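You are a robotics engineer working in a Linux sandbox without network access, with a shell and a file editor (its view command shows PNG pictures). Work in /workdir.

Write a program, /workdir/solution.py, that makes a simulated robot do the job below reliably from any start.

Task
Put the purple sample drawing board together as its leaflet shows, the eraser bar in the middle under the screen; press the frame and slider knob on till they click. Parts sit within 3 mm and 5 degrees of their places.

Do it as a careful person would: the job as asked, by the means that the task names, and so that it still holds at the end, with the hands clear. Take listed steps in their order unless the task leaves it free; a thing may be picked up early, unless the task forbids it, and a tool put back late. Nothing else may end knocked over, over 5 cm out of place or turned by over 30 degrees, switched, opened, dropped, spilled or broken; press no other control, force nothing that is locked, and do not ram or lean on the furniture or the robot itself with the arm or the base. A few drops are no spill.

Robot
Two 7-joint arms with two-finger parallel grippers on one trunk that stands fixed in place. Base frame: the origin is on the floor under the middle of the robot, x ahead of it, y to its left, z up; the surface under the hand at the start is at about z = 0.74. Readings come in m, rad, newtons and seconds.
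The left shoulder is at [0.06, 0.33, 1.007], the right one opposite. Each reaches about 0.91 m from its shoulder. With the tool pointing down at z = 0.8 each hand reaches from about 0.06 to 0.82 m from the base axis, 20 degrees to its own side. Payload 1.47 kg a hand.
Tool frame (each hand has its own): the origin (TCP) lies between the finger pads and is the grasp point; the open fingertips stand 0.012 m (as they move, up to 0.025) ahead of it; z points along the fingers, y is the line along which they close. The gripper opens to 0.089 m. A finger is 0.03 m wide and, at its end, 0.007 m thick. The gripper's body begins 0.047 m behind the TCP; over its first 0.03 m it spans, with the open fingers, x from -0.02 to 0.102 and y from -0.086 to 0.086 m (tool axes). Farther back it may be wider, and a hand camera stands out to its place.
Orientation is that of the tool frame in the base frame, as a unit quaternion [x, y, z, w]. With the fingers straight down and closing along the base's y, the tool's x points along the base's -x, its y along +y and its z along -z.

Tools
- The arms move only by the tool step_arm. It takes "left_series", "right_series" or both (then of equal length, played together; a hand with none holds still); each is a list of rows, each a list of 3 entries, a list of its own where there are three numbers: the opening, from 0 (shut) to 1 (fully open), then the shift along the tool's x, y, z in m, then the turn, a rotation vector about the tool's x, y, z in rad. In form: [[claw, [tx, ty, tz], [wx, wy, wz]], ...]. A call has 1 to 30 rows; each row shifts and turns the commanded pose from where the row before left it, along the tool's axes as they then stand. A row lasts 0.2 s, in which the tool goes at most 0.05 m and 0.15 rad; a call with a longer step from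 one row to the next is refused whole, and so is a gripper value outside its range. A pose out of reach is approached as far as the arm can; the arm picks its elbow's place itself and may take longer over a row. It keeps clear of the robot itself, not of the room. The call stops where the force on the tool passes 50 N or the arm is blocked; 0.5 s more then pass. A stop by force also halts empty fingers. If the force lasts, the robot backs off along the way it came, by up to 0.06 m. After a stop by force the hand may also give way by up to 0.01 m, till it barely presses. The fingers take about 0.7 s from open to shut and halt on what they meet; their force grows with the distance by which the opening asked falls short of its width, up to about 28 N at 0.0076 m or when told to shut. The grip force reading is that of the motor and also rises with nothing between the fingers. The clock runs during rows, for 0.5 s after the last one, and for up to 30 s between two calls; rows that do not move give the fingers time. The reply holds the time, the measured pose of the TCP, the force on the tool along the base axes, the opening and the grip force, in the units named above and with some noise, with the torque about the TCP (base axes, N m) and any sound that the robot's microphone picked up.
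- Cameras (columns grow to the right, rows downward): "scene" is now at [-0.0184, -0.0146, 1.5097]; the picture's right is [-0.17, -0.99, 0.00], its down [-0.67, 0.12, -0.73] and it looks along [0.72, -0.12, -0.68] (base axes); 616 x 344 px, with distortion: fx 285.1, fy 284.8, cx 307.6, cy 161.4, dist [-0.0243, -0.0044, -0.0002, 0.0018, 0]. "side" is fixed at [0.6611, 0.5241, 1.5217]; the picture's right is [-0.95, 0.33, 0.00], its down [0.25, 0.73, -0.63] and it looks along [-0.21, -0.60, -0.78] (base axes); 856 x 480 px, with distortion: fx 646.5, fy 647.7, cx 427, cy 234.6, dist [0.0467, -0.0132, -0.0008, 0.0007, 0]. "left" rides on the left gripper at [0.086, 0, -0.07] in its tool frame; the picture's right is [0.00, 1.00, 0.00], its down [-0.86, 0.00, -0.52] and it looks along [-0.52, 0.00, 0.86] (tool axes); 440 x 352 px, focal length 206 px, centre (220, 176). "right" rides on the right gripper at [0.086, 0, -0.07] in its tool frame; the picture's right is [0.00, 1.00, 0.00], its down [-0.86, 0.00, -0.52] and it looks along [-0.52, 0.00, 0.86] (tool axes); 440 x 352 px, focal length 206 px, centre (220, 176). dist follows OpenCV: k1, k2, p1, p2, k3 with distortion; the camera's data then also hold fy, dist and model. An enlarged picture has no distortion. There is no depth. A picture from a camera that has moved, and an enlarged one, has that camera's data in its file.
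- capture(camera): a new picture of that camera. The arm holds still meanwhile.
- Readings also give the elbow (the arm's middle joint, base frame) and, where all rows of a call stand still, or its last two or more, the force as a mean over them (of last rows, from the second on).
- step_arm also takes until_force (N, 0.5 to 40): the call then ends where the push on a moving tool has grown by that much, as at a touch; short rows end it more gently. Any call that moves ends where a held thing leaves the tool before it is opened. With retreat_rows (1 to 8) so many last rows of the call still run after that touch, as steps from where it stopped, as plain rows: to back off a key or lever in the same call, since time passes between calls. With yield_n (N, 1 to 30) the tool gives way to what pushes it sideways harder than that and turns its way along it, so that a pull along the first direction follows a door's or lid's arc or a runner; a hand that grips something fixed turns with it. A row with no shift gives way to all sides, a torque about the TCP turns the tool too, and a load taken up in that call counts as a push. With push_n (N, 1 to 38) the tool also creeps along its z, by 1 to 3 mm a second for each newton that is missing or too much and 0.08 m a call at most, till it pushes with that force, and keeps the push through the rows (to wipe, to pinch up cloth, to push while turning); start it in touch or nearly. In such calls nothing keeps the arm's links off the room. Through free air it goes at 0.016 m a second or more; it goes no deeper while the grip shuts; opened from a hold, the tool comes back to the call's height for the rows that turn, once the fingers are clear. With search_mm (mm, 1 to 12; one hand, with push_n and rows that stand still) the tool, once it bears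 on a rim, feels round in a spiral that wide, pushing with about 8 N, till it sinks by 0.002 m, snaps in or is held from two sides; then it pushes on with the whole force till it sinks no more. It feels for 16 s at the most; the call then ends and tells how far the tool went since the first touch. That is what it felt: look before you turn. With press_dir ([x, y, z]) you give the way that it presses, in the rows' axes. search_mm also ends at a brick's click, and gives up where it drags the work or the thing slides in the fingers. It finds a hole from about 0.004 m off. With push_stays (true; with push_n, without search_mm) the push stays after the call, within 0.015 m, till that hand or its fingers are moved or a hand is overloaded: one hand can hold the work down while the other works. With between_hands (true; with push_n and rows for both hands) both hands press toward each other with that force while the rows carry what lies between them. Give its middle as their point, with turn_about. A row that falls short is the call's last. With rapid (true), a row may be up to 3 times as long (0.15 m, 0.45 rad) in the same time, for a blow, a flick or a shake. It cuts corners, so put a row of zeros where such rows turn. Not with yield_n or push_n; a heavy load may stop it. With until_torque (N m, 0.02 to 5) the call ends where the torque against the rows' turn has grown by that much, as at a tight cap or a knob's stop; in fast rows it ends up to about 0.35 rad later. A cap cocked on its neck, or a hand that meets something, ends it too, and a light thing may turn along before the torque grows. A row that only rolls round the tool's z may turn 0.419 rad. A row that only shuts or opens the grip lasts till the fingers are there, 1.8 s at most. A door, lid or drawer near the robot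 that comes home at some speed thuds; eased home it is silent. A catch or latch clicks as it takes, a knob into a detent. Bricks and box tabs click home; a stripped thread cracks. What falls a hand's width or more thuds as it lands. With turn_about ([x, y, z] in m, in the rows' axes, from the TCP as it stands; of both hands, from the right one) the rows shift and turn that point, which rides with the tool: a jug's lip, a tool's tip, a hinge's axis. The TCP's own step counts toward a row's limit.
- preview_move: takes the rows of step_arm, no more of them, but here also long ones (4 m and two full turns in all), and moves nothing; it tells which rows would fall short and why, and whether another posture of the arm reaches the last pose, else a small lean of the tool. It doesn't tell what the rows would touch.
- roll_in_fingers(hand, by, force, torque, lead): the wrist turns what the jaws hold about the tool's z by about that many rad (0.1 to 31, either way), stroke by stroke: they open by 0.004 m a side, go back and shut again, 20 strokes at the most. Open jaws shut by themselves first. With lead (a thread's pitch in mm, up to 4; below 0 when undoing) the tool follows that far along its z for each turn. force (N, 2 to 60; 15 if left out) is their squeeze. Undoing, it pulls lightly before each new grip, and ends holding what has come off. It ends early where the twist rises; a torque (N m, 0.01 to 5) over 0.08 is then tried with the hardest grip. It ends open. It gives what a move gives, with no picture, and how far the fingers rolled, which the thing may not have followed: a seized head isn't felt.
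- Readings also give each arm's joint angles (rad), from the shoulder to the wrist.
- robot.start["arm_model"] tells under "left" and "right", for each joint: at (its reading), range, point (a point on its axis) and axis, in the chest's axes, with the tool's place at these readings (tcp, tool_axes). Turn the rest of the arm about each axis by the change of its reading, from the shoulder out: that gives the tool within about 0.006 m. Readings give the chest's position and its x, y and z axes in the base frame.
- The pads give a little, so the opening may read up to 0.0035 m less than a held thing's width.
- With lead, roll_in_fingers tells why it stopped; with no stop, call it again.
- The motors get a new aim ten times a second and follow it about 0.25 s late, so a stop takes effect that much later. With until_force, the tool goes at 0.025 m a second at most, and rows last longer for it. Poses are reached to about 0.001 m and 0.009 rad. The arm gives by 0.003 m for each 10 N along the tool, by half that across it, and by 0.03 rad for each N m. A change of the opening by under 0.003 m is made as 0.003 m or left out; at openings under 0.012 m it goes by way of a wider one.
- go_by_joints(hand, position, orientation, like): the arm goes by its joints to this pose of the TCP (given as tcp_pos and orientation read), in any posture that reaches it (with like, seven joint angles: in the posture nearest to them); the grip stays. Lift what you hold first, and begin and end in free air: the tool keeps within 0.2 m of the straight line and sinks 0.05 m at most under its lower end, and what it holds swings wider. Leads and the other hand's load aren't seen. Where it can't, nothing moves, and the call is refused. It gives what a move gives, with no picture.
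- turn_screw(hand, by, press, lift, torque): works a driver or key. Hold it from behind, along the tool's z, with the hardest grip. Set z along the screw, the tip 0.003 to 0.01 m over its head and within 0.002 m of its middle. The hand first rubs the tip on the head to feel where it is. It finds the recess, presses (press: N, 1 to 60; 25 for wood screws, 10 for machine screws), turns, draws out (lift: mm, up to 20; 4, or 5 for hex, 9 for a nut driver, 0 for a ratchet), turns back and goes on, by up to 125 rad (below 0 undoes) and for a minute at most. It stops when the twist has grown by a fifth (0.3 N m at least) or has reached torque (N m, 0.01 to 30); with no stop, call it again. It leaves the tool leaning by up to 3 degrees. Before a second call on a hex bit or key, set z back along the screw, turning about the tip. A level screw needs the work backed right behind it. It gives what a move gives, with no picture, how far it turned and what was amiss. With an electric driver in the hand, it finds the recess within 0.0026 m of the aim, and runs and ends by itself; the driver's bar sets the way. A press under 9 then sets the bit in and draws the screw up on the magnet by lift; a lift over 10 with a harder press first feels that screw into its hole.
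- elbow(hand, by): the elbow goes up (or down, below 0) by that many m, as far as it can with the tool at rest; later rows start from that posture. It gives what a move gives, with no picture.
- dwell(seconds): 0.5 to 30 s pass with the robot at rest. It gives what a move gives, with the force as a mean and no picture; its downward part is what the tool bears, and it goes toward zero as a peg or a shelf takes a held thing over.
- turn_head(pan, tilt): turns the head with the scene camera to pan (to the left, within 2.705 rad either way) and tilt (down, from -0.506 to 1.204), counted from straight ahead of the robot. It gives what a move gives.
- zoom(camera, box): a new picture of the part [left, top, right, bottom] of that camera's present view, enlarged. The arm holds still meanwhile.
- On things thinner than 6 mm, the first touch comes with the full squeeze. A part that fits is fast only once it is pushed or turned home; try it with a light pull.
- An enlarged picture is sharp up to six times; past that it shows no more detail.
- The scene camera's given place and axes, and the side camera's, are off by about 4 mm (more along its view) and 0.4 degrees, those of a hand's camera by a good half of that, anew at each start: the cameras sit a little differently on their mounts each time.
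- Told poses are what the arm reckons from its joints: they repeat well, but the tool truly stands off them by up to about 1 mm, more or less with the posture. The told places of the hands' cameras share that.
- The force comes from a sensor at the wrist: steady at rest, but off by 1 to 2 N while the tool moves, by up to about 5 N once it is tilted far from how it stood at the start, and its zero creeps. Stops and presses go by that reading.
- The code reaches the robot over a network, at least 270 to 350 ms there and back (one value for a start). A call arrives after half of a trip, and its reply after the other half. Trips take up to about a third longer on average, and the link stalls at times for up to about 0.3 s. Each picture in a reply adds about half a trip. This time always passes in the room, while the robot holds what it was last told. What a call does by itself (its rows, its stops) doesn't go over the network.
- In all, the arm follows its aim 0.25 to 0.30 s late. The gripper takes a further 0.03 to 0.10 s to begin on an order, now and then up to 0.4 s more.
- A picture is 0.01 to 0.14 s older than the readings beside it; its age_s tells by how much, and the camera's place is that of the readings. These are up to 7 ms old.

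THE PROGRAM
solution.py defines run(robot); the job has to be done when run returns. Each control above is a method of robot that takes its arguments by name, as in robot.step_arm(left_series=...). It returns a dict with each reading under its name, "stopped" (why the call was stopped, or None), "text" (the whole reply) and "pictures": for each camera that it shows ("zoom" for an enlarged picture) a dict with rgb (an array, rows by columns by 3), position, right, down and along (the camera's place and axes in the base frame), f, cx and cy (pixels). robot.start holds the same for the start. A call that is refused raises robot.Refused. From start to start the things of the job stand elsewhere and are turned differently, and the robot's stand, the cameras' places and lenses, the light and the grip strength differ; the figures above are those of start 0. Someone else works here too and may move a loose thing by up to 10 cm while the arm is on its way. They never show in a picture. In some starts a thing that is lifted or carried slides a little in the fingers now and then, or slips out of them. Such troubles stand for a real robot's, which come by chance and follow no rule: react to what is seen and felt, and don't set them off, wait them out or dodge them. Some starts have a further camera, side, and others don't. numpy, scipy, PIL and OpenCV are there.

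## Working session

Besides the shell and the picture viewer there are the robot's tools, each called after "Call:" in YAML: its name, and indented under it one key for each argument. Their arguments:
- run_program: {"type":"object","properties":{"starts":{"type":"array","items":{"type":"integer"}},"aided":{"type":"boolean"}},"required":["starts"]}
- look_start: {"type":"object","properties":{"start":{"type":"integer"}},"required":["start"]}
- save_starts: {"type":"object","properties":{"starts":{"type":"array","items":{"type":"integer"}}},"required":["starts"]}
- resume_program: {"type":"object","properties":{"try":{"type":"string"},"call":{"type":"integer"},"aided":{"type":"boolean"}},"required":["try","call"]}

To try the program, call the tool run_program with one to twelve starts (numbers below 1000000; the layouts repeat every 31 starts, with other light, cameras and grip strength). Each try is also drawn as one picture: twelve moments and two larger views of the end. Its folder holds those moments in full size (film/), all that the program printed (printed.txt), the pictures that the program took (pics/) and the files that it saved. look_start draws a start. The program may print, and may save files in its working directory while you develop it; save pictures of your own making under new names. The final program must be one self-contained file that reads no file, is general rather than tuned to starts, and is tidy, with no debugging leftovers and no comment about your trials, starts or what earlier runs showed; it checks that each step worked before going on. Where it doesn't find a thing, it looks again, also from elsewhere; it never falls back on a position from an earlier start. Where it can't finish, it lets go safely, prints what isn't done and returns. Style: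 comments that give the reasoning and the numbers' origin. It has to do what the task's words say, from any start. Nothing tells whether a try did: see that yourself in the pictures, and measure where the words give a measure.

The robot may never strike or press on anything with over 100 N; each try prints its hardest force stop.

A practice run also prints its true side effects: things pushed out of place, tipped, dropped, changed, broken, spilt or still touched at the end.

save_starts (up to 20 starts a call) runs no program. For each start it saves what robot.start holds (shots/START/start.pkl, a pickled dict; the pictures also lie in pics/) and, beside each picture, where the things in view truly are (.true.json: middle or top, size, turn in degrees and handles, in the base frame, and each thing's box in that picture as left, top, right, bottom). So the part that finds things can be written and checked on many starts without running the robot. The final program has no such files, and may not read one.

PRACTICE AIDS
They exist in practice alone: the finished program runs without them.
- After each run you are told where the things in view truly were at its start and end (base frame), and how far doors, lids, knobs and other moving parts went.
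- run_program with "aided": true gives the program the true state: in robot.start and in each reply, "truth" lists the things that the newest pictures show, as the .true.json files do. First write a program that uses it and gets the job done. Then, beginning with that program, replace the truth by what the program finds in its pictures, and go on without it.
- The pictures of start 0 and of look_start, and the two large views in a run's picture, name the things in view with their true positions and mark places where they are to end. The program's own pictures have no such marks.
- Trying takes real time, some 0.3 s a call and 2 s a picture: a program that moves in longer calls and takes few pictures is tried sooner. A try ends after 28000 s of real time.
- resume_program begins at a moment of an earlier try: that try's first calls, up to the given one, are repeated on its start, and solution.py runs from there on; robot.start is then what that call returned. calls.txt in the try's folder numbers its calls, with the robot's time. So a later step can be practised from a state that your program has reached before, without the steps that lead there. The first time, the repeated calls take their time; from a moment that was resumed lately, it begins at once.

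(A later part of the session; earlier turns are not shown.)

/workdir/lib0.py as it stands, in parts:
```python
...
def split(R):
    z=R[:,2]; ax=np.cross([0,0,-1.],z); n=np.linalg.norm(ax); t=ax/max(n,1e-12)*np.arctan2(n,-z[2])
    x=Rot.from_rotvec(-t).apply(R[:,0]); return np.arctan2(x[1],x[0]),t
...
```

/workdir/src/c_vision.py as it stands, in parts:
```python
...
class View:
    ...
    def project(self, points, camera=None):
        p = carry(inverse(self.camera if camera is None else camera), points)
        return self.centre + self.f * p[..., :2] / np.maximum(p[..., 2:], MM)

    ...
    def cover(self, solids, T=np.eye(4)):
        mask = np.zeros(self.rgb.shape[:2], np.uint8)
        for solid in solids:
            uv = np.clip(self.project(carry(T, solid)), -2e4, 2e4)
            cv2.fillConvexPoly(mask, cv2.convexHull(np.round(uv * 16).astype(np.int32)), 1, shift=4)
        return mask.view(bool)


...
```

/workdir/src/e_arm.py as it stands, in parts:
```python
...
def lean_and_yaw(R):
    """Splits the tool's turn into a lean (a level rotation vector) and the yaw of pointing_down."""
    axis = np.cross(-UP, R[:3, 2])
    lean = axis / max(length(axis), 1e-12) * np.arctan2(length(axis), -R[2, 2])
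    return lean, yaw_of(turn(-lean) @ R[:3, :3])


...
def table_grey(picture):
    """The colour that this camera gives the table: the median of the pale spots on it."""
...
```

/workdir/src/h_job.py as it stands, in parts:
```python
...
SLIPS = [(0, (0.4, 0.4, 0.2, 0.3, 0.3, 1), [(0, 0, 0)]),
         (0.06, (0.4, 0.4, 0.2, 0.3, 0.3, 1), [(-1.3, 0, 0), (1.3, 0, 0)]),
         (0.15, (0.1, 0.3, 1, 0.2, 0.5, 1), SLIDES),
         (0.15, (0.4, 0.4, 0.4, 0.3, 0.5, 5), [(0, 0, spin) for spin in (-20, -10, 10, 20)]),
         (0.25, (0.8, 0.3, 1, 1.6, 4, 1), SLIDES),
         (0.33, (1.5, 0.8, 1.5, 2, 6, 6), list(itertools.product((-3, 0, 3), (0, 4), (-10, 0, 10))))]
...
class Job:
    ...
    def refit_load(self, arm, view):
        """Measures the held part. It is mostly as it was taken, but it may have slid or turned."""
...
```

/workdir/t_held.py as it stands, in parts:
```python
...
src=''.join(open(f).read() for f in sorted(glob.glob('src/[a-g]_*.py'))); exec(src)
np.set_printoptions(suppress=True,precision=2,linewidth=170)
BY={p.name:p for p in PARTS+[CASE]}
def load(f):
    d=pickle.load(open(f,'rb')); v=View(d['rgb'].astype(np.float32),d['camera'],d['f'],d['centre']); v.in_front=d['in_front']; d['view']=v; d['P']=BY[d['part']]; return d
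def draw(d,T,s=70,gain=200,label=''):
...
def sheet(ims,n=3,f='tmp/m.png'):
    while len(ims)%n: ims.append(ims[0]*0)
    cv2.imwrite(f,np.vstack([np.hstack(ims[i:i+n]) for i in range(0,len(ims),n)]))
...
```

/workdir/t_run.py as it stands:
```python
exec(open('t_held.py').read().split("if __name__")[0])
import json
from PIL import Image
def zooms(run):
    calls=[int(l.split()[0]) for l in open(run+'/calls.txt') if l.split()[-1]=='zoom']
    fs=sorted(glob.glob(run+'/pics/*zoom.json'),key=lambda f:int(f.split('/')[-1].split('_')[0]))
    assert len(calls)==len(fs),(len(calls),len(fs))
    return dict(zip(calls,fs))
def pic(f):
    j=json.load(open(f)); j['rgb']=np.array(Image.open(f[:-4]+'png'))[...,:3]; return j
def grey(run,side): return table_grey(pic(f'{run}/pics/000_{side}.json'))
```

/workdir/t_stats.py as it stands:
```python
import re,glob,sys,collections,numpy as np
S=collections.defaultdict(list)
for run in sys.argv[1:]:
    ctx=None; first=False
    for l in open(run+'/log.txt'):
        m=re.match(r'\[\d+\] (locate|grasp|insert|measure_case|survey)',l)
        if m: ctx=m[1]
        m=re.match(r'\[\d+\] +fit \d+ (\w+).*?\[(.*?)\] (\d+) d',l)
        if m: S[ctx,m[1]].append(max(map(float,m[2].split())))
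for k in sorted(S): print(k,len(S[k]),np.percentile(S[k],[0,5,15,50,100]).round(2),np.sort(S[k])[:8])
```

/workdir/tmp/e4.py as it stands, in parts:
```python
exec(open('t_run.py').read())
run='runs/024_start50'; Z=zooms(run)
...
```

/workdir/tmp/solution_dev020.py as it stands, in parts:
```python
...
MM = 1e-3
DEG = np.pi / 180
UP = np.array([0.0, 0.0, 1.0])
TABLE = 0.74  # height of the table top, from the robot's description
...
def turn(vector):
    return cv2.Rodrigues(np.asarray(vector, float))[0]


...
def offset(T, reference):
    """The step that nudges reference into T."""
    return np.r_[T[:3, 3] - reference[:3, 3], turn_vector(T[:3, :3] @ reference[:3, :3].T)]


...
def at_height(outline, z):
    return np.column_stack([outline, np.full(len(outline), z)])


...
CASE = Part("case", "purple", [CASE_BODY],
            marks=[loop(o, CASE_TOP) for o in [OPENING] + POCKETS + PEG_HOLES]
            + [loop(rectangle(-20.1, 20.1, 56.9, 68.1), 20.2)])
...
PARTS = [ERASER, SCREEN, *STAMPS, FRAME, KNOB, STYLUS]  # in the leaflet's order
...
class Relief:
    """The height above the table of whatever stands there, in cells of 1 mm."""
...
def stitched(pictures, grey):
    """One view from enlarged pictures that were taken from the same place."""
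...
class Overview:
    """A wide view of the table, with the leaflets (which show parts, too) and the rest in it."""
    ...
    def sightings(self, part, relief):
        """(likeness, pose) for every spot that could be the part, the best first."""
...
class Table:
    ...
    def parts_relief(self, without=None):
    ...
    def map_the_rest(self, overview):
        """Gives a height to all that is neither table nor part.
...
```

```bash
cd /workdir
python3 summ.py runs/027_start{101,103,105,106,107,108} | cut -c1-250; grep -c contorted runs/027_*/log.txt | tr '\n' ' '
```

```text
027_start101:
  [19]eraser lh1p0c2.0 [41]!grasp it is no longer where it was
  [49]eraser lh1p0c0.1 v0.5 (0.3,-0.6)
  [90]screen lh0p0c1.6 v6.3 (0.7,-0.6)
  [126]triang lh0p0c0.0 v6.0 v1.1 (0.6,-1.1)
  [175]square rh0p8c1.4 v-0.2 (0.2,-0.4)
  [219]round lh0p16c2.2 v-0.8 (0.1,-1.2)
  [264]frame rh3p0c0.0 v1.7 (0.4,1.4) rh0p0c0.0 *snap@23.8 (0.2,0.2)
  [332]knob rh0p0c1.1 v1.2 (0.3,1.6) rh0p0c0.0 *snap@14.3 (0.1,0.2)
  [393]stylus lh0p0c3.3 v3.3 (0.6,1.4) inspect (0.7,-1.3) (0.1,-1.1) (0.1,-1.1) slider 0.8
  calls 460 real 624
027_start103:
  [19]eraser lh1p0c1.0 [48]!go row 8 (left hand): SLIP
  [59]eraser lh1p0c0.1 v0.5 (0.5,-0.3)
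  [97]screen lh0p0c1.4 [114]!go row 7 (left hand): SLIP
  [125]screen lh0p0c1.0 v5.8 (0.6,-0.3)
  [165]triang lh0p24c2.2
   ! 0.31 0.13] 28 d [-0.85  0.86 -3.68 -1.29 -1.2   0.12] z 26.6 tilt 1.9
   ! 0.69 0.24] 27 d [-1.32  0.73 -4.5  -0.97 -0.93 -1.7 ] z 17.9 tilt 1.4 v-0.2 (0.7,1.6) lh0p0c0.0 v1.5 (0.5,1.6) lh0p0c0.0
   ! 0.46 0.52] 40 d [ 0.33  0.63 -0.11  2.48  0.27 -0.5 ] z 29.9 tilt 2.5 v1.4 (0.7,-0.7)
  [266]square lh0p0c0.0 v0.0 (0.4,-0.2)
  [300]round rh0p0c0.7 v-0.2 (0.3,-1.5)
  [345]frame rh3p0c0.0 v1.7 (0.5,1.5) rh0p0c0.0 *snap@21.3 (0.2,0.2)
  [411]knob rh0p0c0.8
   ! 0.16 0.2 ] 98 d [-0.02 -0.04 -0.17  0.   -0.13 -0.  ] z 39.0 tilt 0.1
   ! 0.19 0.2 ] 97 d [-0.69  0.01 -0.91 -0.07 -1.17  0.  ] z 31.3 tilt 1.2 v0.7 (0.2,2.1) rh0p0c0.0 *snap@13.9 (0.1,0.7)
  [477]stylus lh0p16c5.0
   ! 0.49 0.04] 42 d [0.45 0.13 0.24 0.   0.18 0.01] z 42.5 tilt 0.1
   ! 0.55 0.11] 42 d [ 0.51 -0.01  0.22  0.   -0.07  0.11] z 29.0 tilt 0.2 v2.5 (0.9,0.7) inspect (1.0,-1.6) (0.4,-0.6) (0.3,-0.9) slider 0.3
  calls 543 real 688
027_start105:
  [21]eraser lh2p0c0.7
   ! 0.75 0.23] 214 d [-0.5   0.22 -2.61  4.45  3.62 -0.29] z 28.3 tilt 5.5
   ! 0.71 0.26] 212 d [-1.53  1.89 -3.24  5.19  3.73 -0.22] z 19.5 tilt 6.3 v8.4
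   ! 0.75 0.26] 211 d [-1.47  2.08 -3.31  4.9   3.53 -0.09] z 19.5 tilt 6.2 v7.6 [73]!insert row 1 (left hand): SLIP
  [95]eraser (5.6,1.5) rh1p0c0.2
   ! 0.67 0.24] 188 d [-0.36  0.28 -0.13  1.81 -0.01 -0.16] z 29.9 tilt 1.8
   ! 0.53 0.27] 190 d [ 0.3  -0.13  0.79  1.7  -0.28  0.04] z 23.1 tilt 1.8 v0.5 (0.6,-0.3)
  [136]screen lh0p16r-3c5.9 v-0.4 (0.5,-0.6)
  [185]triang rh0p0c0.0 v0.0 (0.6,-0.3)
  [230]square rh0p0c0.0 v0.1 (0.4,-0.4)
  [269]round rh0p0c0.0 v0.1 (0.2,-0.9)
  [310]frame rh3p0c0.0 v1.1 (0.3,1.4) rh0p0c0.0 *snap@19.3 (0.2,0.2)
  [376]knob rh0p24c2.4 v5.5 v1.1 (0.2,1.6) rh0p0c0.0 *snap@14.3 (0.4,0.5)
  [441]stylus lh0p0c4.2 [455]!grasp the fingers met something on the way down
  [466]stylus rh0p0c6.0 v3.0 (0.9,0.6) inspect (0.9,-0.5) (0.4,-0.5) (0.2,-1.1) slider 0.6
  calls 535 real 694
027_start106:
  [20]eraser [38]!locate it is not where it seemed to be
  [46]eraser [53]!locate it is not where it seemed to be
  [60]eraser lh0p0c1.7 v0.4 (0.8,-0.3)
  [105]screen lh0p0c1.4 v4.8 (0.2,-0.4)
  [142]triang lh0p0c0.0
   ! 0.43 0.19] 34 d [-0.96 -0.06 -2.75 -0.17 -6.49 -0.09] z 27.8 tilt 6.7 v0.2 (0.4,-0.6)
  [181]square lh0p0c0.0 v0.2 (0.6,-0.6)
  [222]round rh0p0c0.3 v-0.0 (0.4,-2.0)
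  [269]frame rh2p0c0.1
   ! 0.47 0.18] 337 d [ 0.05  0.08 -0.07  0.25 -0.13 -0.02] z 21.4 tilt 0.5 v6.0 v4.7 (0.4,1.4) rh0p0c0.0 *snap@22.2 (0.1,0.2)
  [342]knob rh0p-16c1.1
   ! 0.09 0.15] 87 d [ 0.67  1.18  0.6   2.43 -1.41 -0.15] z 38.9 tilt 2.7
   ! 0.16 0.17] 87 d [ 0.17  0.23 -0.02  1.78 -1.35  9.94] z 30.3 tilt 2.2 v1.3 (0.6,1.4) rh0p0c0.0 *snap@15.7 (0.6,0.2)
  [411]stylus lh0p0c2.5 v2.3 (0.3,0.4) inspect (0.5,-0.7) (0.3,-0.8) (0.5,-1.4) slider 0.7
  calls 484 real 666
027_start107:
  [25]eraser lh0p-16cinf [49]!grasp no grip reaches it
  [56]eraser lh1p0c0.0 v-0.0 (0.4,-0.5)
  [101]screen lh0p0c1.4 v5.5 (0.5,-0.5)
  [143]triang lh0p8c1.0
   ! 0.35 0.2 ] 50 d [ 0.   -0.58  0.38 -0.08 -0.67 -0.2 ] z 30.8 tilt 0.6 v0.2 (1.1,0.5)
  [187]square lh0p8c0.9
   ! 0.52 0.52] 51 d [-0.47  0.45 -0.08  1.54 -1.26 -4.16] z 29.8 tilt 1.8 v0.8 (0.1,-0.7)
  [224]round rh0p0c0.2
   ! 0.36 0.38] 37 d [ 0.23  0.67  0.82 -0.09  0.62  0.57] z 32.8 tilt 0.7 v0.5 (0.3,-1.1)
  [266]frame rh3p0c0.0 v4.7 (0.5,1.3) rh0p0c0.0 *snap@22.7 (0.3,0.2)
  [324]knob rh0p-16c1.1
   ! 0.24 0.26] 91 d [ 1.74  0.29  1.28 -1.32 -3.09  9.33] z 42.1 tilt 3.7 [355]!insert it is not in the fingers as it was
   ! 0.2  0.18] 91 d [ 1.82  0.1   1.01 -0.77 -3.    9.91] z 32.3 tilt 3.4
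  [382]knob rh0p-16c1.2
   ! 0.28 0.24] 89 d [ 1.87  0.72  1.29 -0.51 -3.3  -0.6 ] z 42.1 tilt 3.3
   ! 0.19 0.22] 90 d [ 1.69  0.77  0.99 -0.   -2.97 -9.98] z 33.2 tilt 3.0 v6.2
   ! 0.23 0.19] 90 d [ 1.99  0.77  1.13  0.11 -3.05 -0.15] z 34.3 tilt 3.1 v1.1 (0.4,2.3) rh0p0c0.0 *snap@14.0 (0.4,1.2)
  [455]stylus rh0p0c2.7
   ! 0.42 0.08] 58 d [-0.1   0.74  1.    0.   -0.1   0.12] z 43.8 tilt 0.2
   ! 0.29 0.11] 59 d [ 0.65  0.28  2.1  -0.04 -0.7  -0.64] z 30.7 tilt 0.9 v4.2 (0.3,2.4) lh0p-8cinf [501]!grasp no grip reaches it
  [518]stylus (0.3,2.5) lh0p-8cinf [525]!grasp no grip reaches it
  [543]stylus (0.8,1.0) inspect (0.7,1.2) (0.2,-0.8) (0.2,-1.1) slider 0.4
  calls 574 real 766
027_start108:
  [19]eraser lh1p0c1.0
   ! 0.59 0.21] 173 d [ 0.54 -0.14  0.61  0.6   0.35  0.04] z 30.6 tilt 0.8
   ! 0.55 0.19] 174 d [ 0.64  0.05  0.61  0.25  0.35 -0.04] z 23.2 tilt 0.5 v0.1 (0.4,-0.1)
  [62]screen lh0p0c1.3 v5.6 (0.5,-0.2)
  [98]triang lh0p16c2.1
   ! 0.26 0.3 ] 33 d [ 0.02 -0.09 -0.06  0.07  0.05 10.9 ] z 30.0 tilt 0.2 v0.6 (0.2,-0.4)
  [135]square lh0p0c0.0
   ! 0.41 0.21] 36 d [-1.78  0.76  0.63  0.45  1.27 -0.68] z 30.6 tilt 1.3 v-0.5 (0.4,-0.3)
  [173]round rh0p8c1.4 [196]!grasp it is no longer where it was
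  [204]round rh0p0c0.1 v0.1 (0.4,-1.1)
  [247]frame rh2p0c0.2 v1.4 (0.2,1.5) rh0p0c0.0 *snap@20.9 (0.1,0.3)
  [311]knob rh0p0c0.9 v1.3 (0.6,1.6) rh0p0c0.0 *snap@16.1 (0.4,0.4)
  [369]stylus lh0p0c2.7 v3.7 (0.3,2.6) lh0p-8cinf [415]!grasp no grip reaches it
  [422]stylus (0.5,0.6) inspect (0.4,-1.2) (0.4,-0.3) (0.4,-1.1) slider 0.6
  calls 458 real 590
runs/027_start100/log.txt:0 runs/027_start101/log.txt:0 runs/027_start102/log.txt:0 runs/027_start103/log.txt:0 runs/027_start104/log.txt:0 runs/027_start105/log.txt:0 runs/027_start106/log.txt:1 runs/027_start107/log.txt:1 runs/027_start108/log.txt:0 runs/027_start109/log.txt:0 runs/027_start110/log.txt:1 runs/027_start111/log.txt:0 
```

```bash
cd /workdir && python3 summ.py runs/027_start{102,104,109,110,111} | cut -c1-200; python3 t_stats.py runs/027_* | cut -c1-120 | grep -v measure_case
```

```text
027_start102:
  [19]eraser lh2p0c1.1 v1.6 (0.8,-0.5)
  [75]screen lh0p0c1.4 v5.1 (0.5,-0.5)
  [116]triang rh0p0c0.7 v0.3 (0.7,-0.4)
  [156]square lh0p0c0.4 v-0.1 (0.4,-0.8)
  [203]round rh0p0c0.0 v-0.3 (0.5,-1.0)
  [244]frame rh3p0c0.0 v1.4 (0.5,1.4) rh0p0c0.0 *snap@19.5 (0.1,0.1)
  [306]knob rh0p8c1.5 v1.1 (0.5,1.4) rh0p0c0.0 *snap@18.6 (0.4,0.4)
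  [369]stylus lh0p0c2.4 v2.5 (0.6,-0.1) inspect (0.9,-1.5) (0.4,-0.9) (0.5,-1.1) slider 1.8 lh0p0c0.8 slider 0.2
  calls 461 real 584
027_start104:
  [20]eraser lh1p0c0.2 v0.1 (0.4,-0.3)
  [72]screen lh0p0c1.4 v4.4 (0.3,-0.4)
  [114]triang lh0p8c1.1 v0.2 (0.5,-0.6)
  [153]square lh0p0c0.0 v-0.1 (0.4,-0.4)
  [190]round rh0p16c2.2 v2.2 (0.4,-1.4)
  [233]frame rh2p0c0.1
   ! 0.6  0.21] 363 d [-0.13 -0.23  0.77 -0.85  0.61  0.13] z 23.4 tilt 0.8 v1.6 (0.4,1.6) rh0p0c0.0 *snap@18.8 (0.3,0.2)
  [295]knob rh0p-16c1.1
   ! 0.21 0.19] 90 d [ 0.13  1.79  0.59  2.17 -1.17  9.78] z 39.6 tilt 2.6
   ! 0.18 0.18] 89 d [-0.11 -0.02 -0.2   2.25 -0.98  9.99] z 30.7 tilt 2.6 v1.7 (0.6,1.6) rh0p0c0.0 *snap@13.0 (0.5,0.4)
  [361]stylus lh0p0c2.3 v2.8 (0.3,0.8) inspect (0.3,-0.8) (0.2,-0.8) (0.4,-1.2) slider 0.5
  calls 430 real 579
027_start109:
  [21]eraser rh1p0c0.3
   ! 0.6  0.17] 182 d [ 0.01  0.14  0.68 -0.    0.34 -0.32] z 31.8 tilt 0.3
   ! 0.63 0.17] 181 d [-0.44 -0.02 -0.   -0.01  0.57  0.08] z 23.1 tilt 0.5 v0.1 (0.7,-0.2)
  [81]screen lh0p0c1.5 v5.3 (0.6,-0.6)
  [119]triang rh0p0c0.4
   ! 0.42 0.29] 39 d [-0.39 -0.09  0.28 -1.3   1.34  0.07] z 30.1 tilt 2.2 v0.0 (0.5,-0.3)
  [160]square rh0p0c0.0 v4.3 (0.3,-0.4)
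  [201]round rh0p8c0.9 v4.9 v-0.2 (0.2,-1.0)
  [251]frame rh3p0c0.0
   ! 0.47 0.15] 367 d [-0.31 -0.04 -0.2  -0.05  0.54 -0.22] z 30.4 tilt 0.8 v1.6 (0.5,1.6) rh0p0c0.0 *snap@20.3 (0.2,0.2)
  [314]knob lh0p8c1.5 v5.5 v1.0 (0.4,1.7) lh0p0c0.0 *snap@15.4 (0.3,0.4)
  [396]stylus lh0p8c4.7 v3.0 (0.7,0.6) inspect (0.7,-1.1) (0.2,-0.6) (0.4,-1.1) slider 0.4
  calls 466 real 572
027_start110:
  [20]eraser lh1p0c0.0
   ! 0.73 0.2 ] 176 d [-0.21 -0.64  0.14  0.67 -0.54  0.39] z 30.5 tilt 0.7
   ! 0.57 0.25] 182 d [ 0.06 -0.35  0.4   0.28  0.5  -0.09] z 23.2 tilt 0.5 v-0.2 (0.5,-0.1)
  [69]screen lh0p0c1.3 v4.5 (0.7,-0.3)
  [111]triang lh0p0c0.8 v0.2 (0.5,-0.8)
  [153]square lh0p0c0.0 v-0.3 (0.6,-0.5)
  [189]round rh0p0c0.0 v0.2 (0.6,-1.1)
  [228]frame rh2p0c0.0 v1.6 (0.5,1.4) rh0p0c0.0 *snap@18.9 (0.3,0.1)
  [287]knob rh0p-16c1.1
   ! 0.18 0.13] 90 d [ 0.47  1.68  0.7   2.56 -0.09 -0.09] z 39.5 tilt 2.4
   ! 0.17 0.21] 90 d [ 0.22  1.45  0.81  2.35 -0.25 -0.05] z 31.6 tilt 2.2 v1.0 (0.4,1.2) rh0p0c0.0 *snap@14.4 (0.4,0.2)
  [350]stylus lh0p0c2.4 v2.6 (0.4,0.9) inspect (1.0,-0.2) (0.4,-0.8) (0.3,-1.2) slider 1.5 lh0p0c0.8 slider 0.3
  calls 441 real 554
027_start111:
  [18]eraser lh2p0c1.3
   ! 0.66 0.24] 218 d [-0.34 -0.55  0.96 -1.68 -0.04 -0.29] z 30.5 tilt 1.6
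   ! 0.75 0.25] 217 d [-0.01 -0.5   0.7  -1.2  -0.02  0.01] z 22.9 tilt 1.4 v0.1 (0.7,-0.4)
  [64]screen lh0p0c1.5 v4.5 (0.5,-0.3)
  [99]triang lh0p8c1.6 v0.1 (0.6,-0.8)
  [136]square lh0p0c0.0 v0.0 (0.2,-0.3)
  [170]round lh0p24c2.2
   ! 0.38 0.41] 27 d [-1.26  0.07 -5.48 -0.14 -4.56  0.02] z 25.0 tilt 4.4 v0.3 (0.3,-0.8)
  [209]frame rh2p0c0.1 v1.6 (0.4,1.6) rh0p0c0.0 *snap@21.5 (0.2,0.3)
  [286]knob lh0p-16c1.1 v1.0 (0.5,1.8) lh0p0c0.0 *snap@14.0 (0.4,0.5)
  [352]stylus lh0p0c2.7 v2.5 (0.6,1.3) inspect (1.1,0.5) (0.4,-0.6) (0.3,-1.1) slider 1.2
  calls 415 real 568
('grasp', 'eraser') 14 [0.12 0.57 0.82 0.89 0.93] [0.12 0.81 0.82 0.85 0.88 0.88 0.89 0.89]
('grasp', 'frame') 11 [0.87 0.88 0.89 0.89 0.92] [0.87 0.89 0.89 0.89 0.89 0.89 0.9  0.9 ]
('grasp', 'knob') 14 [0.82 0.82 0.82 0.94 0.99] [0.82 0.82 0.82 0.84 0.86 0.91 0.92 0.95]
('grasp', 'round') 11 [0.81 0.85 0.91 0.96 0.98] [0.81 0.89 0.93 0.94 0.94 0.96 0.97 0.97]
('grasp', 'screen') 12 [0.92 0.93 0.93 0.94 0.97] [0.92 0.93 0.93 0.94 0.94 0.94 0.95 0.95]
('grasp', 'square') 11 [0.8  0.82 0.86 0.93 0.99] [0.8  0.83 0.89 0.89 0.92 0.93 0.93 0.95]
('grasp', 'stylus') 12 [0.94 0.95 0.95 0.97 0.98] [0.94 0.95 0.95 0.96 0.96 0.97 0.97 0.97]
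('grasp', 'triangle') 13 [0.84 0.84 0.85 0.97 1.  ] [0.84 0.84 0.85 0.93 0.96 0.97 0.97 0.98]
('insert', 'case') 191 [0.69 0.76 0.82 0.95 1.  ] [0.69 0.69 0.69 0.71 0.72 0.72 0.73 0.74]
('insert', 'eraser') 12 [0.86 0.87 0.87 0.89 0.95] [0.86 0.87 0.87 0.87 0.88 0.89 0.89 0.93]
('insert', 'frame') 20 [0.86 0.87 0.87 0.88 0.9 ] [0.86 0.87 0.87 0.87 0.88 0.88 0.88 0.88]
('insert', 'knob') 14 [0.86 0.86 0.86 0.93 0.97] [0.86 0.86 0.86 0.88 0.9  0.91 0.93 0.93]
('insert', 'round') 22 [0.89 0.92 0.97 1.   1.  ] [0.89 0.92 0.97 0.97 0.97 0.98 1.   1.  ]
('insert', 'screen') 22 [0.89 0.9  0.92 0.92 1.  ] [0.89 0.9  0.9  0.92 0.92 0.92 0.92 0.92]
('insert', 'square') 20 [0.95 0.95 0.97 1.   1.  ] [0.95 0.95 0.96 0.97 0.97 0.98 0.98 0.98]
('insert', 'stylus') 18 [0.88 0.9  0.92 0.95 0.98] [0.88 0.9  0.91 0.93 0.93 0.93 0.95 0.95]
('insert', 'triangle') 20 [0.86 0.86 0.94 0.97 1.  ] [0.86 0.86 0.93 0.94 0.94 0.94 0.94 0.95]
('locate', 'case') 173 [0.66 0.76 0.81 0.93 1.  ] [0.66 0.7  0.71 0.73 0.73 0.73 0.74 0.75]
('locate', 'eraser') 31 [0.4  0.82 0.86 0.92 0.96] [0.4  0.82 0.83 0.86 0.86 0.87 0.88 0.89]
('locate', 'frame') 32 [0.9  0.92 0.94 0.97 1.  ] [0.9  0.91 0.93 0.94 0.94 0.94 0.95 0.95]
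('locate', 'knob') 47 [0.87 0.92 0.94 0.96 1.  ] [0.87 0.9  0.91 0.93 0.93 0.93 0.93 0.94]
('locate', 'round') 34 [0.87 0.88 0.89 0.92 0.97] [0.87 0.87 0.88 0.89 0.89 0.89 0.89 0.89]
('locate', 'screen') 23 [0.91 0.92 0.96 0.99 1.  ] [0.91 0.92 0.93 0.95 0.97 0.98 0.98 0.98]
('locate', 'square') 33 [0.86 0.88 0.91 0.93 0.99] [0.86 0.87 0.88 0.89 0.9  0.91 0.91 0.92]
('locate', 'stylus') 26 [0.94 0.95 0.96 0.98 1.  ] [0.94 0.95 0.95 0.96 0.96 0.96 0.98 0.98]
('locate', 'triangle') 35 [0.84 0.85 0.87 0.92 1.  ] [0.84 0.84 0.86 0.86 0.86 0.87 0.87 0.87]
```

```bash
cd /workdir && sed -i 's/linewidth=170/linewidth=900/' src/z_dev.py && ls runs/027_start107/held runs/027_start104/held runs/027_start110/held | tr '\n' ' '; cat > t_load.py <<'E'
exec(open('t_held.py').read().split("if __name__")[0])
note=lambda *a:None
exec(open('src/h_job.py').read())
class FakeArm: pass
def refit(d):
    job=Job.__new__(Job); job.load=d['P'],d['held']; job.leniency=1; arm=FakeArm(); arm.tool=d['tool']; v=d['view']; v.untinted=0.45; keep=list(v.in_front)
    T=job.refit_load(arm,v); v.in_front=keep
    axes=turn(UP*lean_and_yaw(d['tool'])[1]); o=offset(T,d['tool']@d['held'])
    return T,np.r_[axes.T@o[:3]/MM,axes.T@o[3:]/DEG]
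if __name__=='__main__':
    ims=[]
    for f in sys.argv[1:]:
        d=load(f); T,o=refit(d); s=62 if d['P'].radius<0.03 else 150
        ims+=[draw(d,d['tool']@d['held'],s=s,label=f[-18:]),draw(d,T,s=s,label=str(o.round(1)))]
    sheet([cv2.resize(i,(450,450)) for i in ims],4)
E
```

```text
runs/027_start104/held: 054.pkl 058.pkl 094.pkl 098.pkl 134.pkl 138.pkl 171.pkl 175.pkl 215.pkl 221.pkl 254.pkl 258.pkl 323.pkl 327.pkl 382.pkl 386.pkl  runs/027_start107/held: 077.pkl 081.pkl 121.pkl 125.pkl 165.pkl 169.pkl 207.pkl 211.pkl 246.pkl 250.pkl 287.pkl 291.pkl 351.pkl 355.pkl 408.pkl 412.pkl 420.pkl 479.pkl 483.pkl  runs/027_start110/held: 053.pkl 057.pkl 090.pkl 094.pkl 131.pkl 135.pkl 172.pkl 176.pkl 211.pkl 215.pkl 248.pkl 252.pkl 314.pkl 318.pkl 373.pkl 377.pkl 
```

```bash
cd /workdir && python3 t_load.py runs/027_start107/held/{351,355,479}.pkl runs/027_start104/held/323.pkl runs/027_start110/held/314.pkl runs/027_start107/held/246.pkl && echo ok
```

```text
ok
```

View /workdir/tmp/m.png

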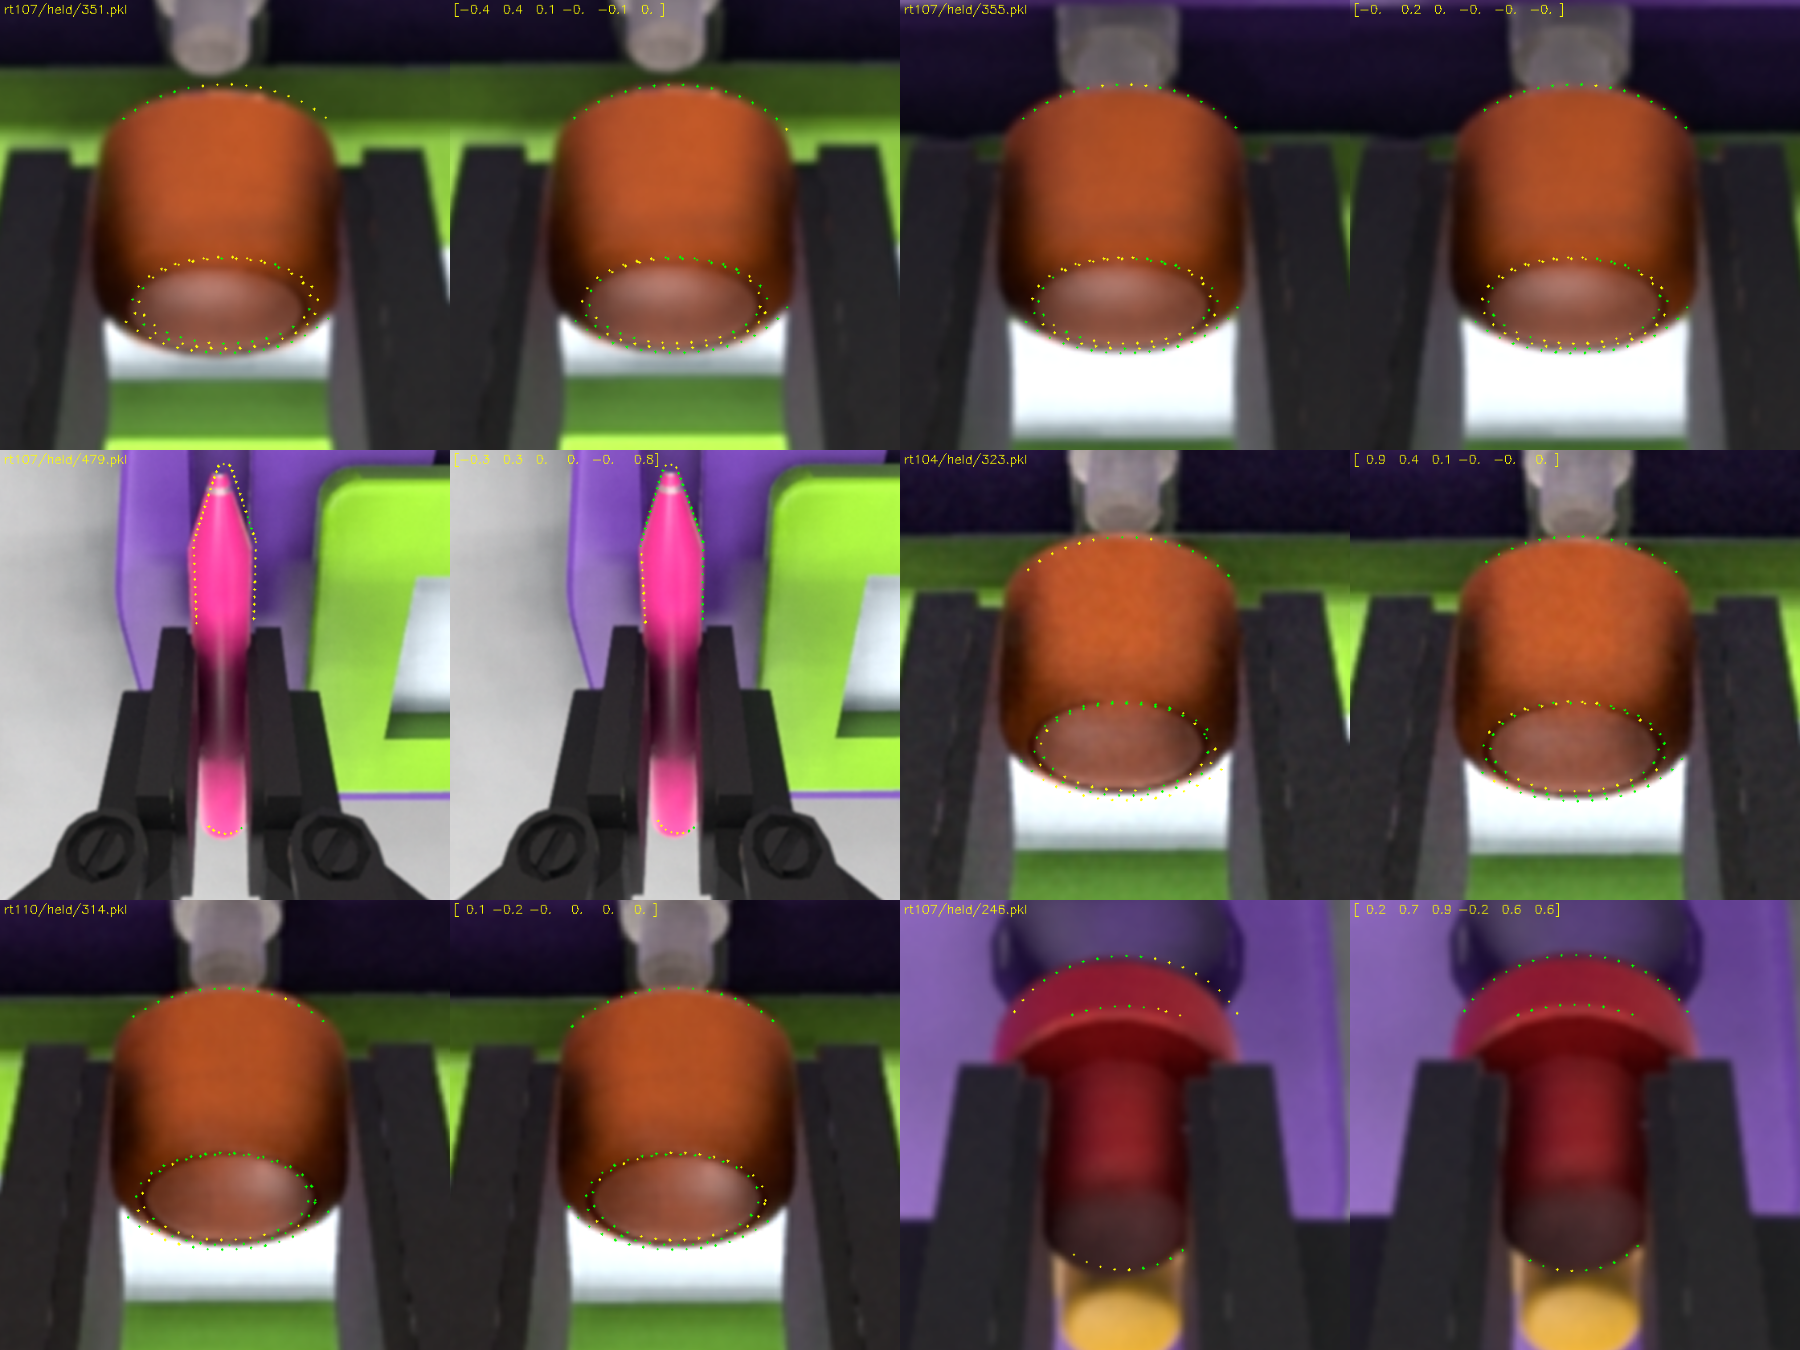

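```bash
cd /workdir && sed -n 1,32p runs/027_start106/log.txt | cut -c1-330 | grep -v "case \["; echo; sed -n 1,22p runs/027_start107/log.txt | cut -c1-330; echo; grep -A22 "\] install stylus" runs/027_start105/log.txt | head -14| cut -c1-250; echo; grep -A4 "locate.*stylus" runs/027_start108/log.txt | cut -c1-250; ls runs/027_start106/ov | head -20 | tr '\n' ' '
```

```text
[0] recover t=0
[0] survey t=0
[9]   sighted {'cas': (504, -11, 10, 0), 'era': (620, 180, 11, 0), 'scr': (688, 220, 19, 0), 'tri': (479, 322, 10, 0), 'squ': (705, 115, 10, 0), 'rou': (676, -68, 10, 0), 'fra': (560, -310, 8, 0), 'kno': (639, -186, 7, 0), 'sty': (527, 215, 21, 0)}
[9] measure_case right t=17
[20]   sighted {'cas': (508, -8, 9, 0), 'era': (623, 183, 11, 0), 'scr': (692, 222, 19, 0), 'tri': (482, 324, 10, 0), 'squ': (709, 117, 10, 0), 'rou': (680, -65, 10, 0), 'fra': (564, -308, 8, 0), 'kno': (642, -184, 7, 0), 'sty': (530, 217, 21, 0)}
[20] install eraser bar t=43
[20] locate left eraser bar t=43
[20] measure_case left t=43
[38] TROUBLE locate it is not where it seemed to be
[38]     fit 35 eraser bar [0.18 0.32 0.23 0.17 0.   0.26 0.31 0.   0.23 0.18 0.   0.34 0.23 0.  ] 501 d [-1.78  0.77  0.01  1.1  -0.34 11.08] z -0.0 tilt 1.2
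[38] recover t=81
[38] survey t=81
[46]   sighted {'cas': (508, -9, 9, 0), 'era': (645, 211, 38, 15), 'scr': (692, 222, 19, 0), 'tri': (482, 324, 10, 0), 'squ': (709, 117, 10, 0), 'rou': (680, -65, 10, 0), 'fra': (564, -308, 8, 0), 'kno': (642, -184, 7, 0), 'sty': (530, 217, 21, 0)}
[46] install eraser bar t=88
[46] locate left eraser bar t=88
[53] TROUBLE locate it is not where it seemed to be
[53]     fit 50 eraser bar [0.12 0.17 0.21 0.32 0.22 0.21 0.21 0.2  0.36 0.33 0.34 0.36 0.4  0.33] 423 d [-18.51 -32.46   6.01 -22.14 -16.77 161.59] z 33.0 tilt 32.3
[53] recover t=108
[53] survey t=108
[60]   sighted {'cas': (508, -9, 9, 0), 'era': (623, 182, 11, 0), 'scr': (692, 222, 19, 0), 'tri': (482, 324, 10, 0), 'squ': (709, 117, 10, 0), 'rou': (680, -65, 10, 0), 'fra': (564, -308, 8, 0), 'kno': (642, -184, 7, 0), 'sty': (530, 217, 21, 0)}
[60] install eraser bar t=115
[60] locate left eraser bar t=115
[68]     fit 65 eraser bar [0.17 0.34 0.88 0.59 0.62 0.71 0.91 0.57] 520 d [-11.21  -2.17  14.21  14.97  -1.    10.02] z 14.2 tilt 15.0
[68] aside 208.58 above 20.98
[68]   plan left hold 0 pitch 0 roll 0 cost 1.7 staged False tilt after 0
[68] grasp eraser bar  t=135
[73]     fit 72 eraser bar [0.91] 300 d [ 0.24 -0.47  0.09 -0.02  0.01 -0.02] z 14.3 tilt 15.0
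[74]     l {'until_force': 4} F [-0.4, 0.0, 0.9] gap 0.0209 z 0.7835 
[77] insert eraser bar  t=153
[82] load 0.9292929292929293 0.9292929292929293

[0] recover t=0
[0] survey t=0
[10]   sighted {'cas': (542, -64, 10, 0), 'era': (433, 240, 11, 0), 'scr': (659, 191, 19, 0), 'tri': (696, -25, 10, 0), 'squ': (707, 22, 10, 0), 'rou': (751, -229, 10, 0), 'fra': (719, -375, 8, 0), 'kno': (661, -78, 7, 0), 'sty': (497, 192, 21, 0)}
[10] measure_case right t=18
[25]     fit 17 case [0.84 0.39] 1780 d [1.86 0.23 0.   0.   0.   0.18] z 0.0 tilt 0.0
[25]   sighted {'cas': (536, -59, 10, 0), 'era': (426, 245, 11, 0), 'scr': (653, 196, 19, 0), 'tri': (690, -20, 10, 0), 'squ': (701, 27, 10, 0), 'rou': (745, -225, 10, 0), 'fra': (712, -371, 8, 0), 'kno': (655, -74, 7, 0), 'sty': (491, 197, 21, 0)}
[25] install eraser bar t=49
[25] locate left eraser bar t=49
[25] measure_case left t=49
[40]     fit 32 case [0.91 0.44] 1779 d [-0.1   1.05 -0.    0.    0.   -0.15] z -0.0 tilt 0.0
[49]     fit 45 eraser bar [0.92 0.93 0.92 0.61 0.92 0.61 0.93 0.61 0.93] 522 d [-0.88 -1.9   0.02  0.13 -0.11  0.14] z 0.0 tilt 0.0
[49] aside 371.80 above -5.19
[49]   plan left hold 0 pitch -16 roll 0 cost inf staged False tilt after 0
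[49] grasp eraser bar  t=95
[49] TROUBLE grasp no grip reaches it
[49] recover t=95
[49] survey t=95
[56]   sighted {'cas': (535, -61, 9, 0), 'era': (426, 245, 11, 0), 'scr': (653, 196, 19, 0), 'tri': (690, -20, 10, 0), 'squ': (701, 27, 10, 0), 'rou': (745, -225, 10, 0), 'fra': (712, -371, 8, 0), 'kno': (655, -74, 7, 0), 'sty': (491, 197, 21, 0)}
[56] install eraser bar t=104
[56] locate left eraser bar t=104
[63]     fit 60 eraser bar [0.92 0.92 0.91 0.63 0.91 0.63 0.91 0.63 0.92] 500 d [-0.76 -2.2   0.02  0.13 -0.09  0.16] z -0.0 tilt 0.0
[63] aside 371.51 above -5.23

[441] install stylus t=698
[441] locate left stylus t=698
[450]     fit 447 stylus [0.07 0.84 0.79 0.99 0.99 0.78 0.78 0.99 0.98] 241 d [  4.21  -0.78  -6.77   7.21 -20.62  11.35] z 21.2 tilt 12.0
[450] aside 273.88 above 1.23
[450]   plan left hold 0 pitch 0 roll 0 cost 4.2 staged False tilt after 0
[450] grasp stylus  t=714
[454]     fit 453 stylus [0.98] 140 d [ 0.25  0.36 -0.01  0.02 -0.   -0.02] z 21.2 tilt 0.0
[455]     l {'until_force': 4} F [-0.2, 0.5, 3.6] gap 0.0196 z 0.7849 
[455] TROUBLE grasp the fingers met something on the way down
[455] recover t=724
[458] survey t=728
[466]   sighted {'cas': (582, -103, 9, 0), 'era': (589, -114, 17, 0), 'scr': (577, -97, 14, 0), 'tri': (484, -136, 23, 0), 'squ': (508, -165, 23, 0), 'rou': (530, -192, 23, 0), 'fra': (577, -97, 20, 0), 'kno': (614, -144, 29, 0), 'sty': (589, 134, 28
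[466] install stylus t=736
[466] locate left stylus t=736

[369] locate left stylus t=570
[378]     fit 375 stylus [0.98 0.98 0.98 0.98 0.98 0.98 0.74 0.8  0.97] 250 d [ 1.69 -0.18 -0.4   0.47 -0.37 -0.64] z 21.1 tilt 0.6
[378] aside 388.88 above 1.46
[378]   plan left hold 0 pitch 0 roll 0 cost 2.7 staged False tilt after 0
[378] grasp stylus  t=588
--
[409] locate left stylus t=632
[415]     fit 412 case [0.46 0.82 0.82] 410 d [ 0.78  2.69  0.18  0.   -0.   -0.1 ] z -0.3 tilt 0.0
[415]     fit 412 stylus [0.97 0.97 0.97 0.97 0.98 0.96 0.8  0.81 0.79 0.97] 256 d [ 0.56  3.02  2.75 16.97 -0.1  -0.08] z 22.2 tilt 17.0
[415] aside 0.32 above 2.63
[415]   plan left hold 0 pitch -8 roll 0 cost inf staged False tilt after 0
--
[422] locate right stylus t=647
[430]     fit 427 case [0.8  0.83 0.81] 292 d [-0.96  1.45  0.19 -0.    0.    0.15] z -0.1 tilt 0.0
[430]     fit 427 stylus [0.8  0.99 0.82 0.99 0.99 0.99 0.8  0.81 0.81 0.98] 250 d [  -8.29    0.8     0.5    -0.24   -0.43 -179.55] z 20.4 tilt 0.3
[430] aside 0.45 above 0.61
[430] inspect t=663
009_survey.jpg 014_case.jpg 017_case.jpg 020_case.jpg 020_survey.jpg 026_case.jpg 029_case.jpg 032_case.jpg 035_eraser.jpg 038_eraser.jpg 046_survey.jpg 050_eraser.jpg 053_eraser.jpg 060_survey.jpg 065_eraser.jpg 068_eraser.jpg 072_eraser.jpg 082_case.jpg 082_eraser.jpg 086_case.jpg 
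```

```bash
cd /workdir && cat > t_ov.py <<'E'
exec(open('t_run.py').read())
def overview(run,n):
    """survey whose last zoom is call n"""
    Z=zooms(run); ks=sorted(Z); i=ks.index(n)
    sc=sorted(glob.glob(run+'/pics/*scene.json'),key=lambda f:int(f.split('/')[-1].split('_')[0]))
    idx=int(Z[n].split('/')[-1].split('_')[0]); whole=[f for f in sc if int(f.split('/')[-1].split('_')[0])<idx][-1]
    return Overview(stitched([pic(Z[k]) for k in ks[i-3:i+1]],table_grey(pic(whole))))
def survey(ov):
    t=Table(); t.poses[CASE]=ov.sightings(CASE,Relief())[0][1]; rel=t.parts_relief()
    for p in PARTS:
        f=ov.sightings(p,rel)
        if f: t.poses[p]=f[0][1]
    t.map_the_rest(ov); return t
def show(ov,t):
    im=np.clip(ov.view.rgb*140,0,255).astype(np.uint8)[...,::-1].copy()
    for m,c in ((ov.rest,(0,255,255)),(ov.leaflets,(255,0,0))):
        cv2.drawContours(im,cv2.findContours(m.view(np.uint8),cv2.RETR_LIST,cv2.CHAIN_APPROX_NONE)[0],-1,c,1)
    for c in cv2.findContours((t.strangers.heights>0).view(np.uint8),cv2.RETR_LIST,cv2.CHAIN_APPROX_NONE)[0]:
        p=at_height(c[:,0]*MM+Relief.CORNER,TABLE); cv2.polylines(im,[ov.view.project(p).astype(np.int32)],True,(0,0,255),1)
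    for p,T in t.poses.items():
        m=np.any([ov.view.cover(p.solids,T)],0); cv2.drawContours(im,cv2.findContours(m.view(np.uint8),cv2.RETR_LIST,cv2.CHAIN_APPROX_NONE)[0],-1,(0,255,0),1)
    return im
E
cat > tmp/x.py <<'E'
exec(open('t_ov.py').read())
ims=[]
for run,n in (('runs/027_start107',10),('runs/027_start106',9)):
    ov=overview(run,n); im=show(ov,survey(ov)); ims.append(cv2.resize(im[60:460,100:760],None,fx=1.33,fy=1.33))
a=np.hstack([cv2.imread(f'runs/027_start106/ov/{n}_eraser.jpg') for n in ('035','038','065','068')]); b=np.hstack(ims)
cv2.imwrite('tmp/m.png',np.vstack([b,a[:,:b.shape[1]]]))
E
python3 tmp/x.py && echo ok
```

```text
ok
```

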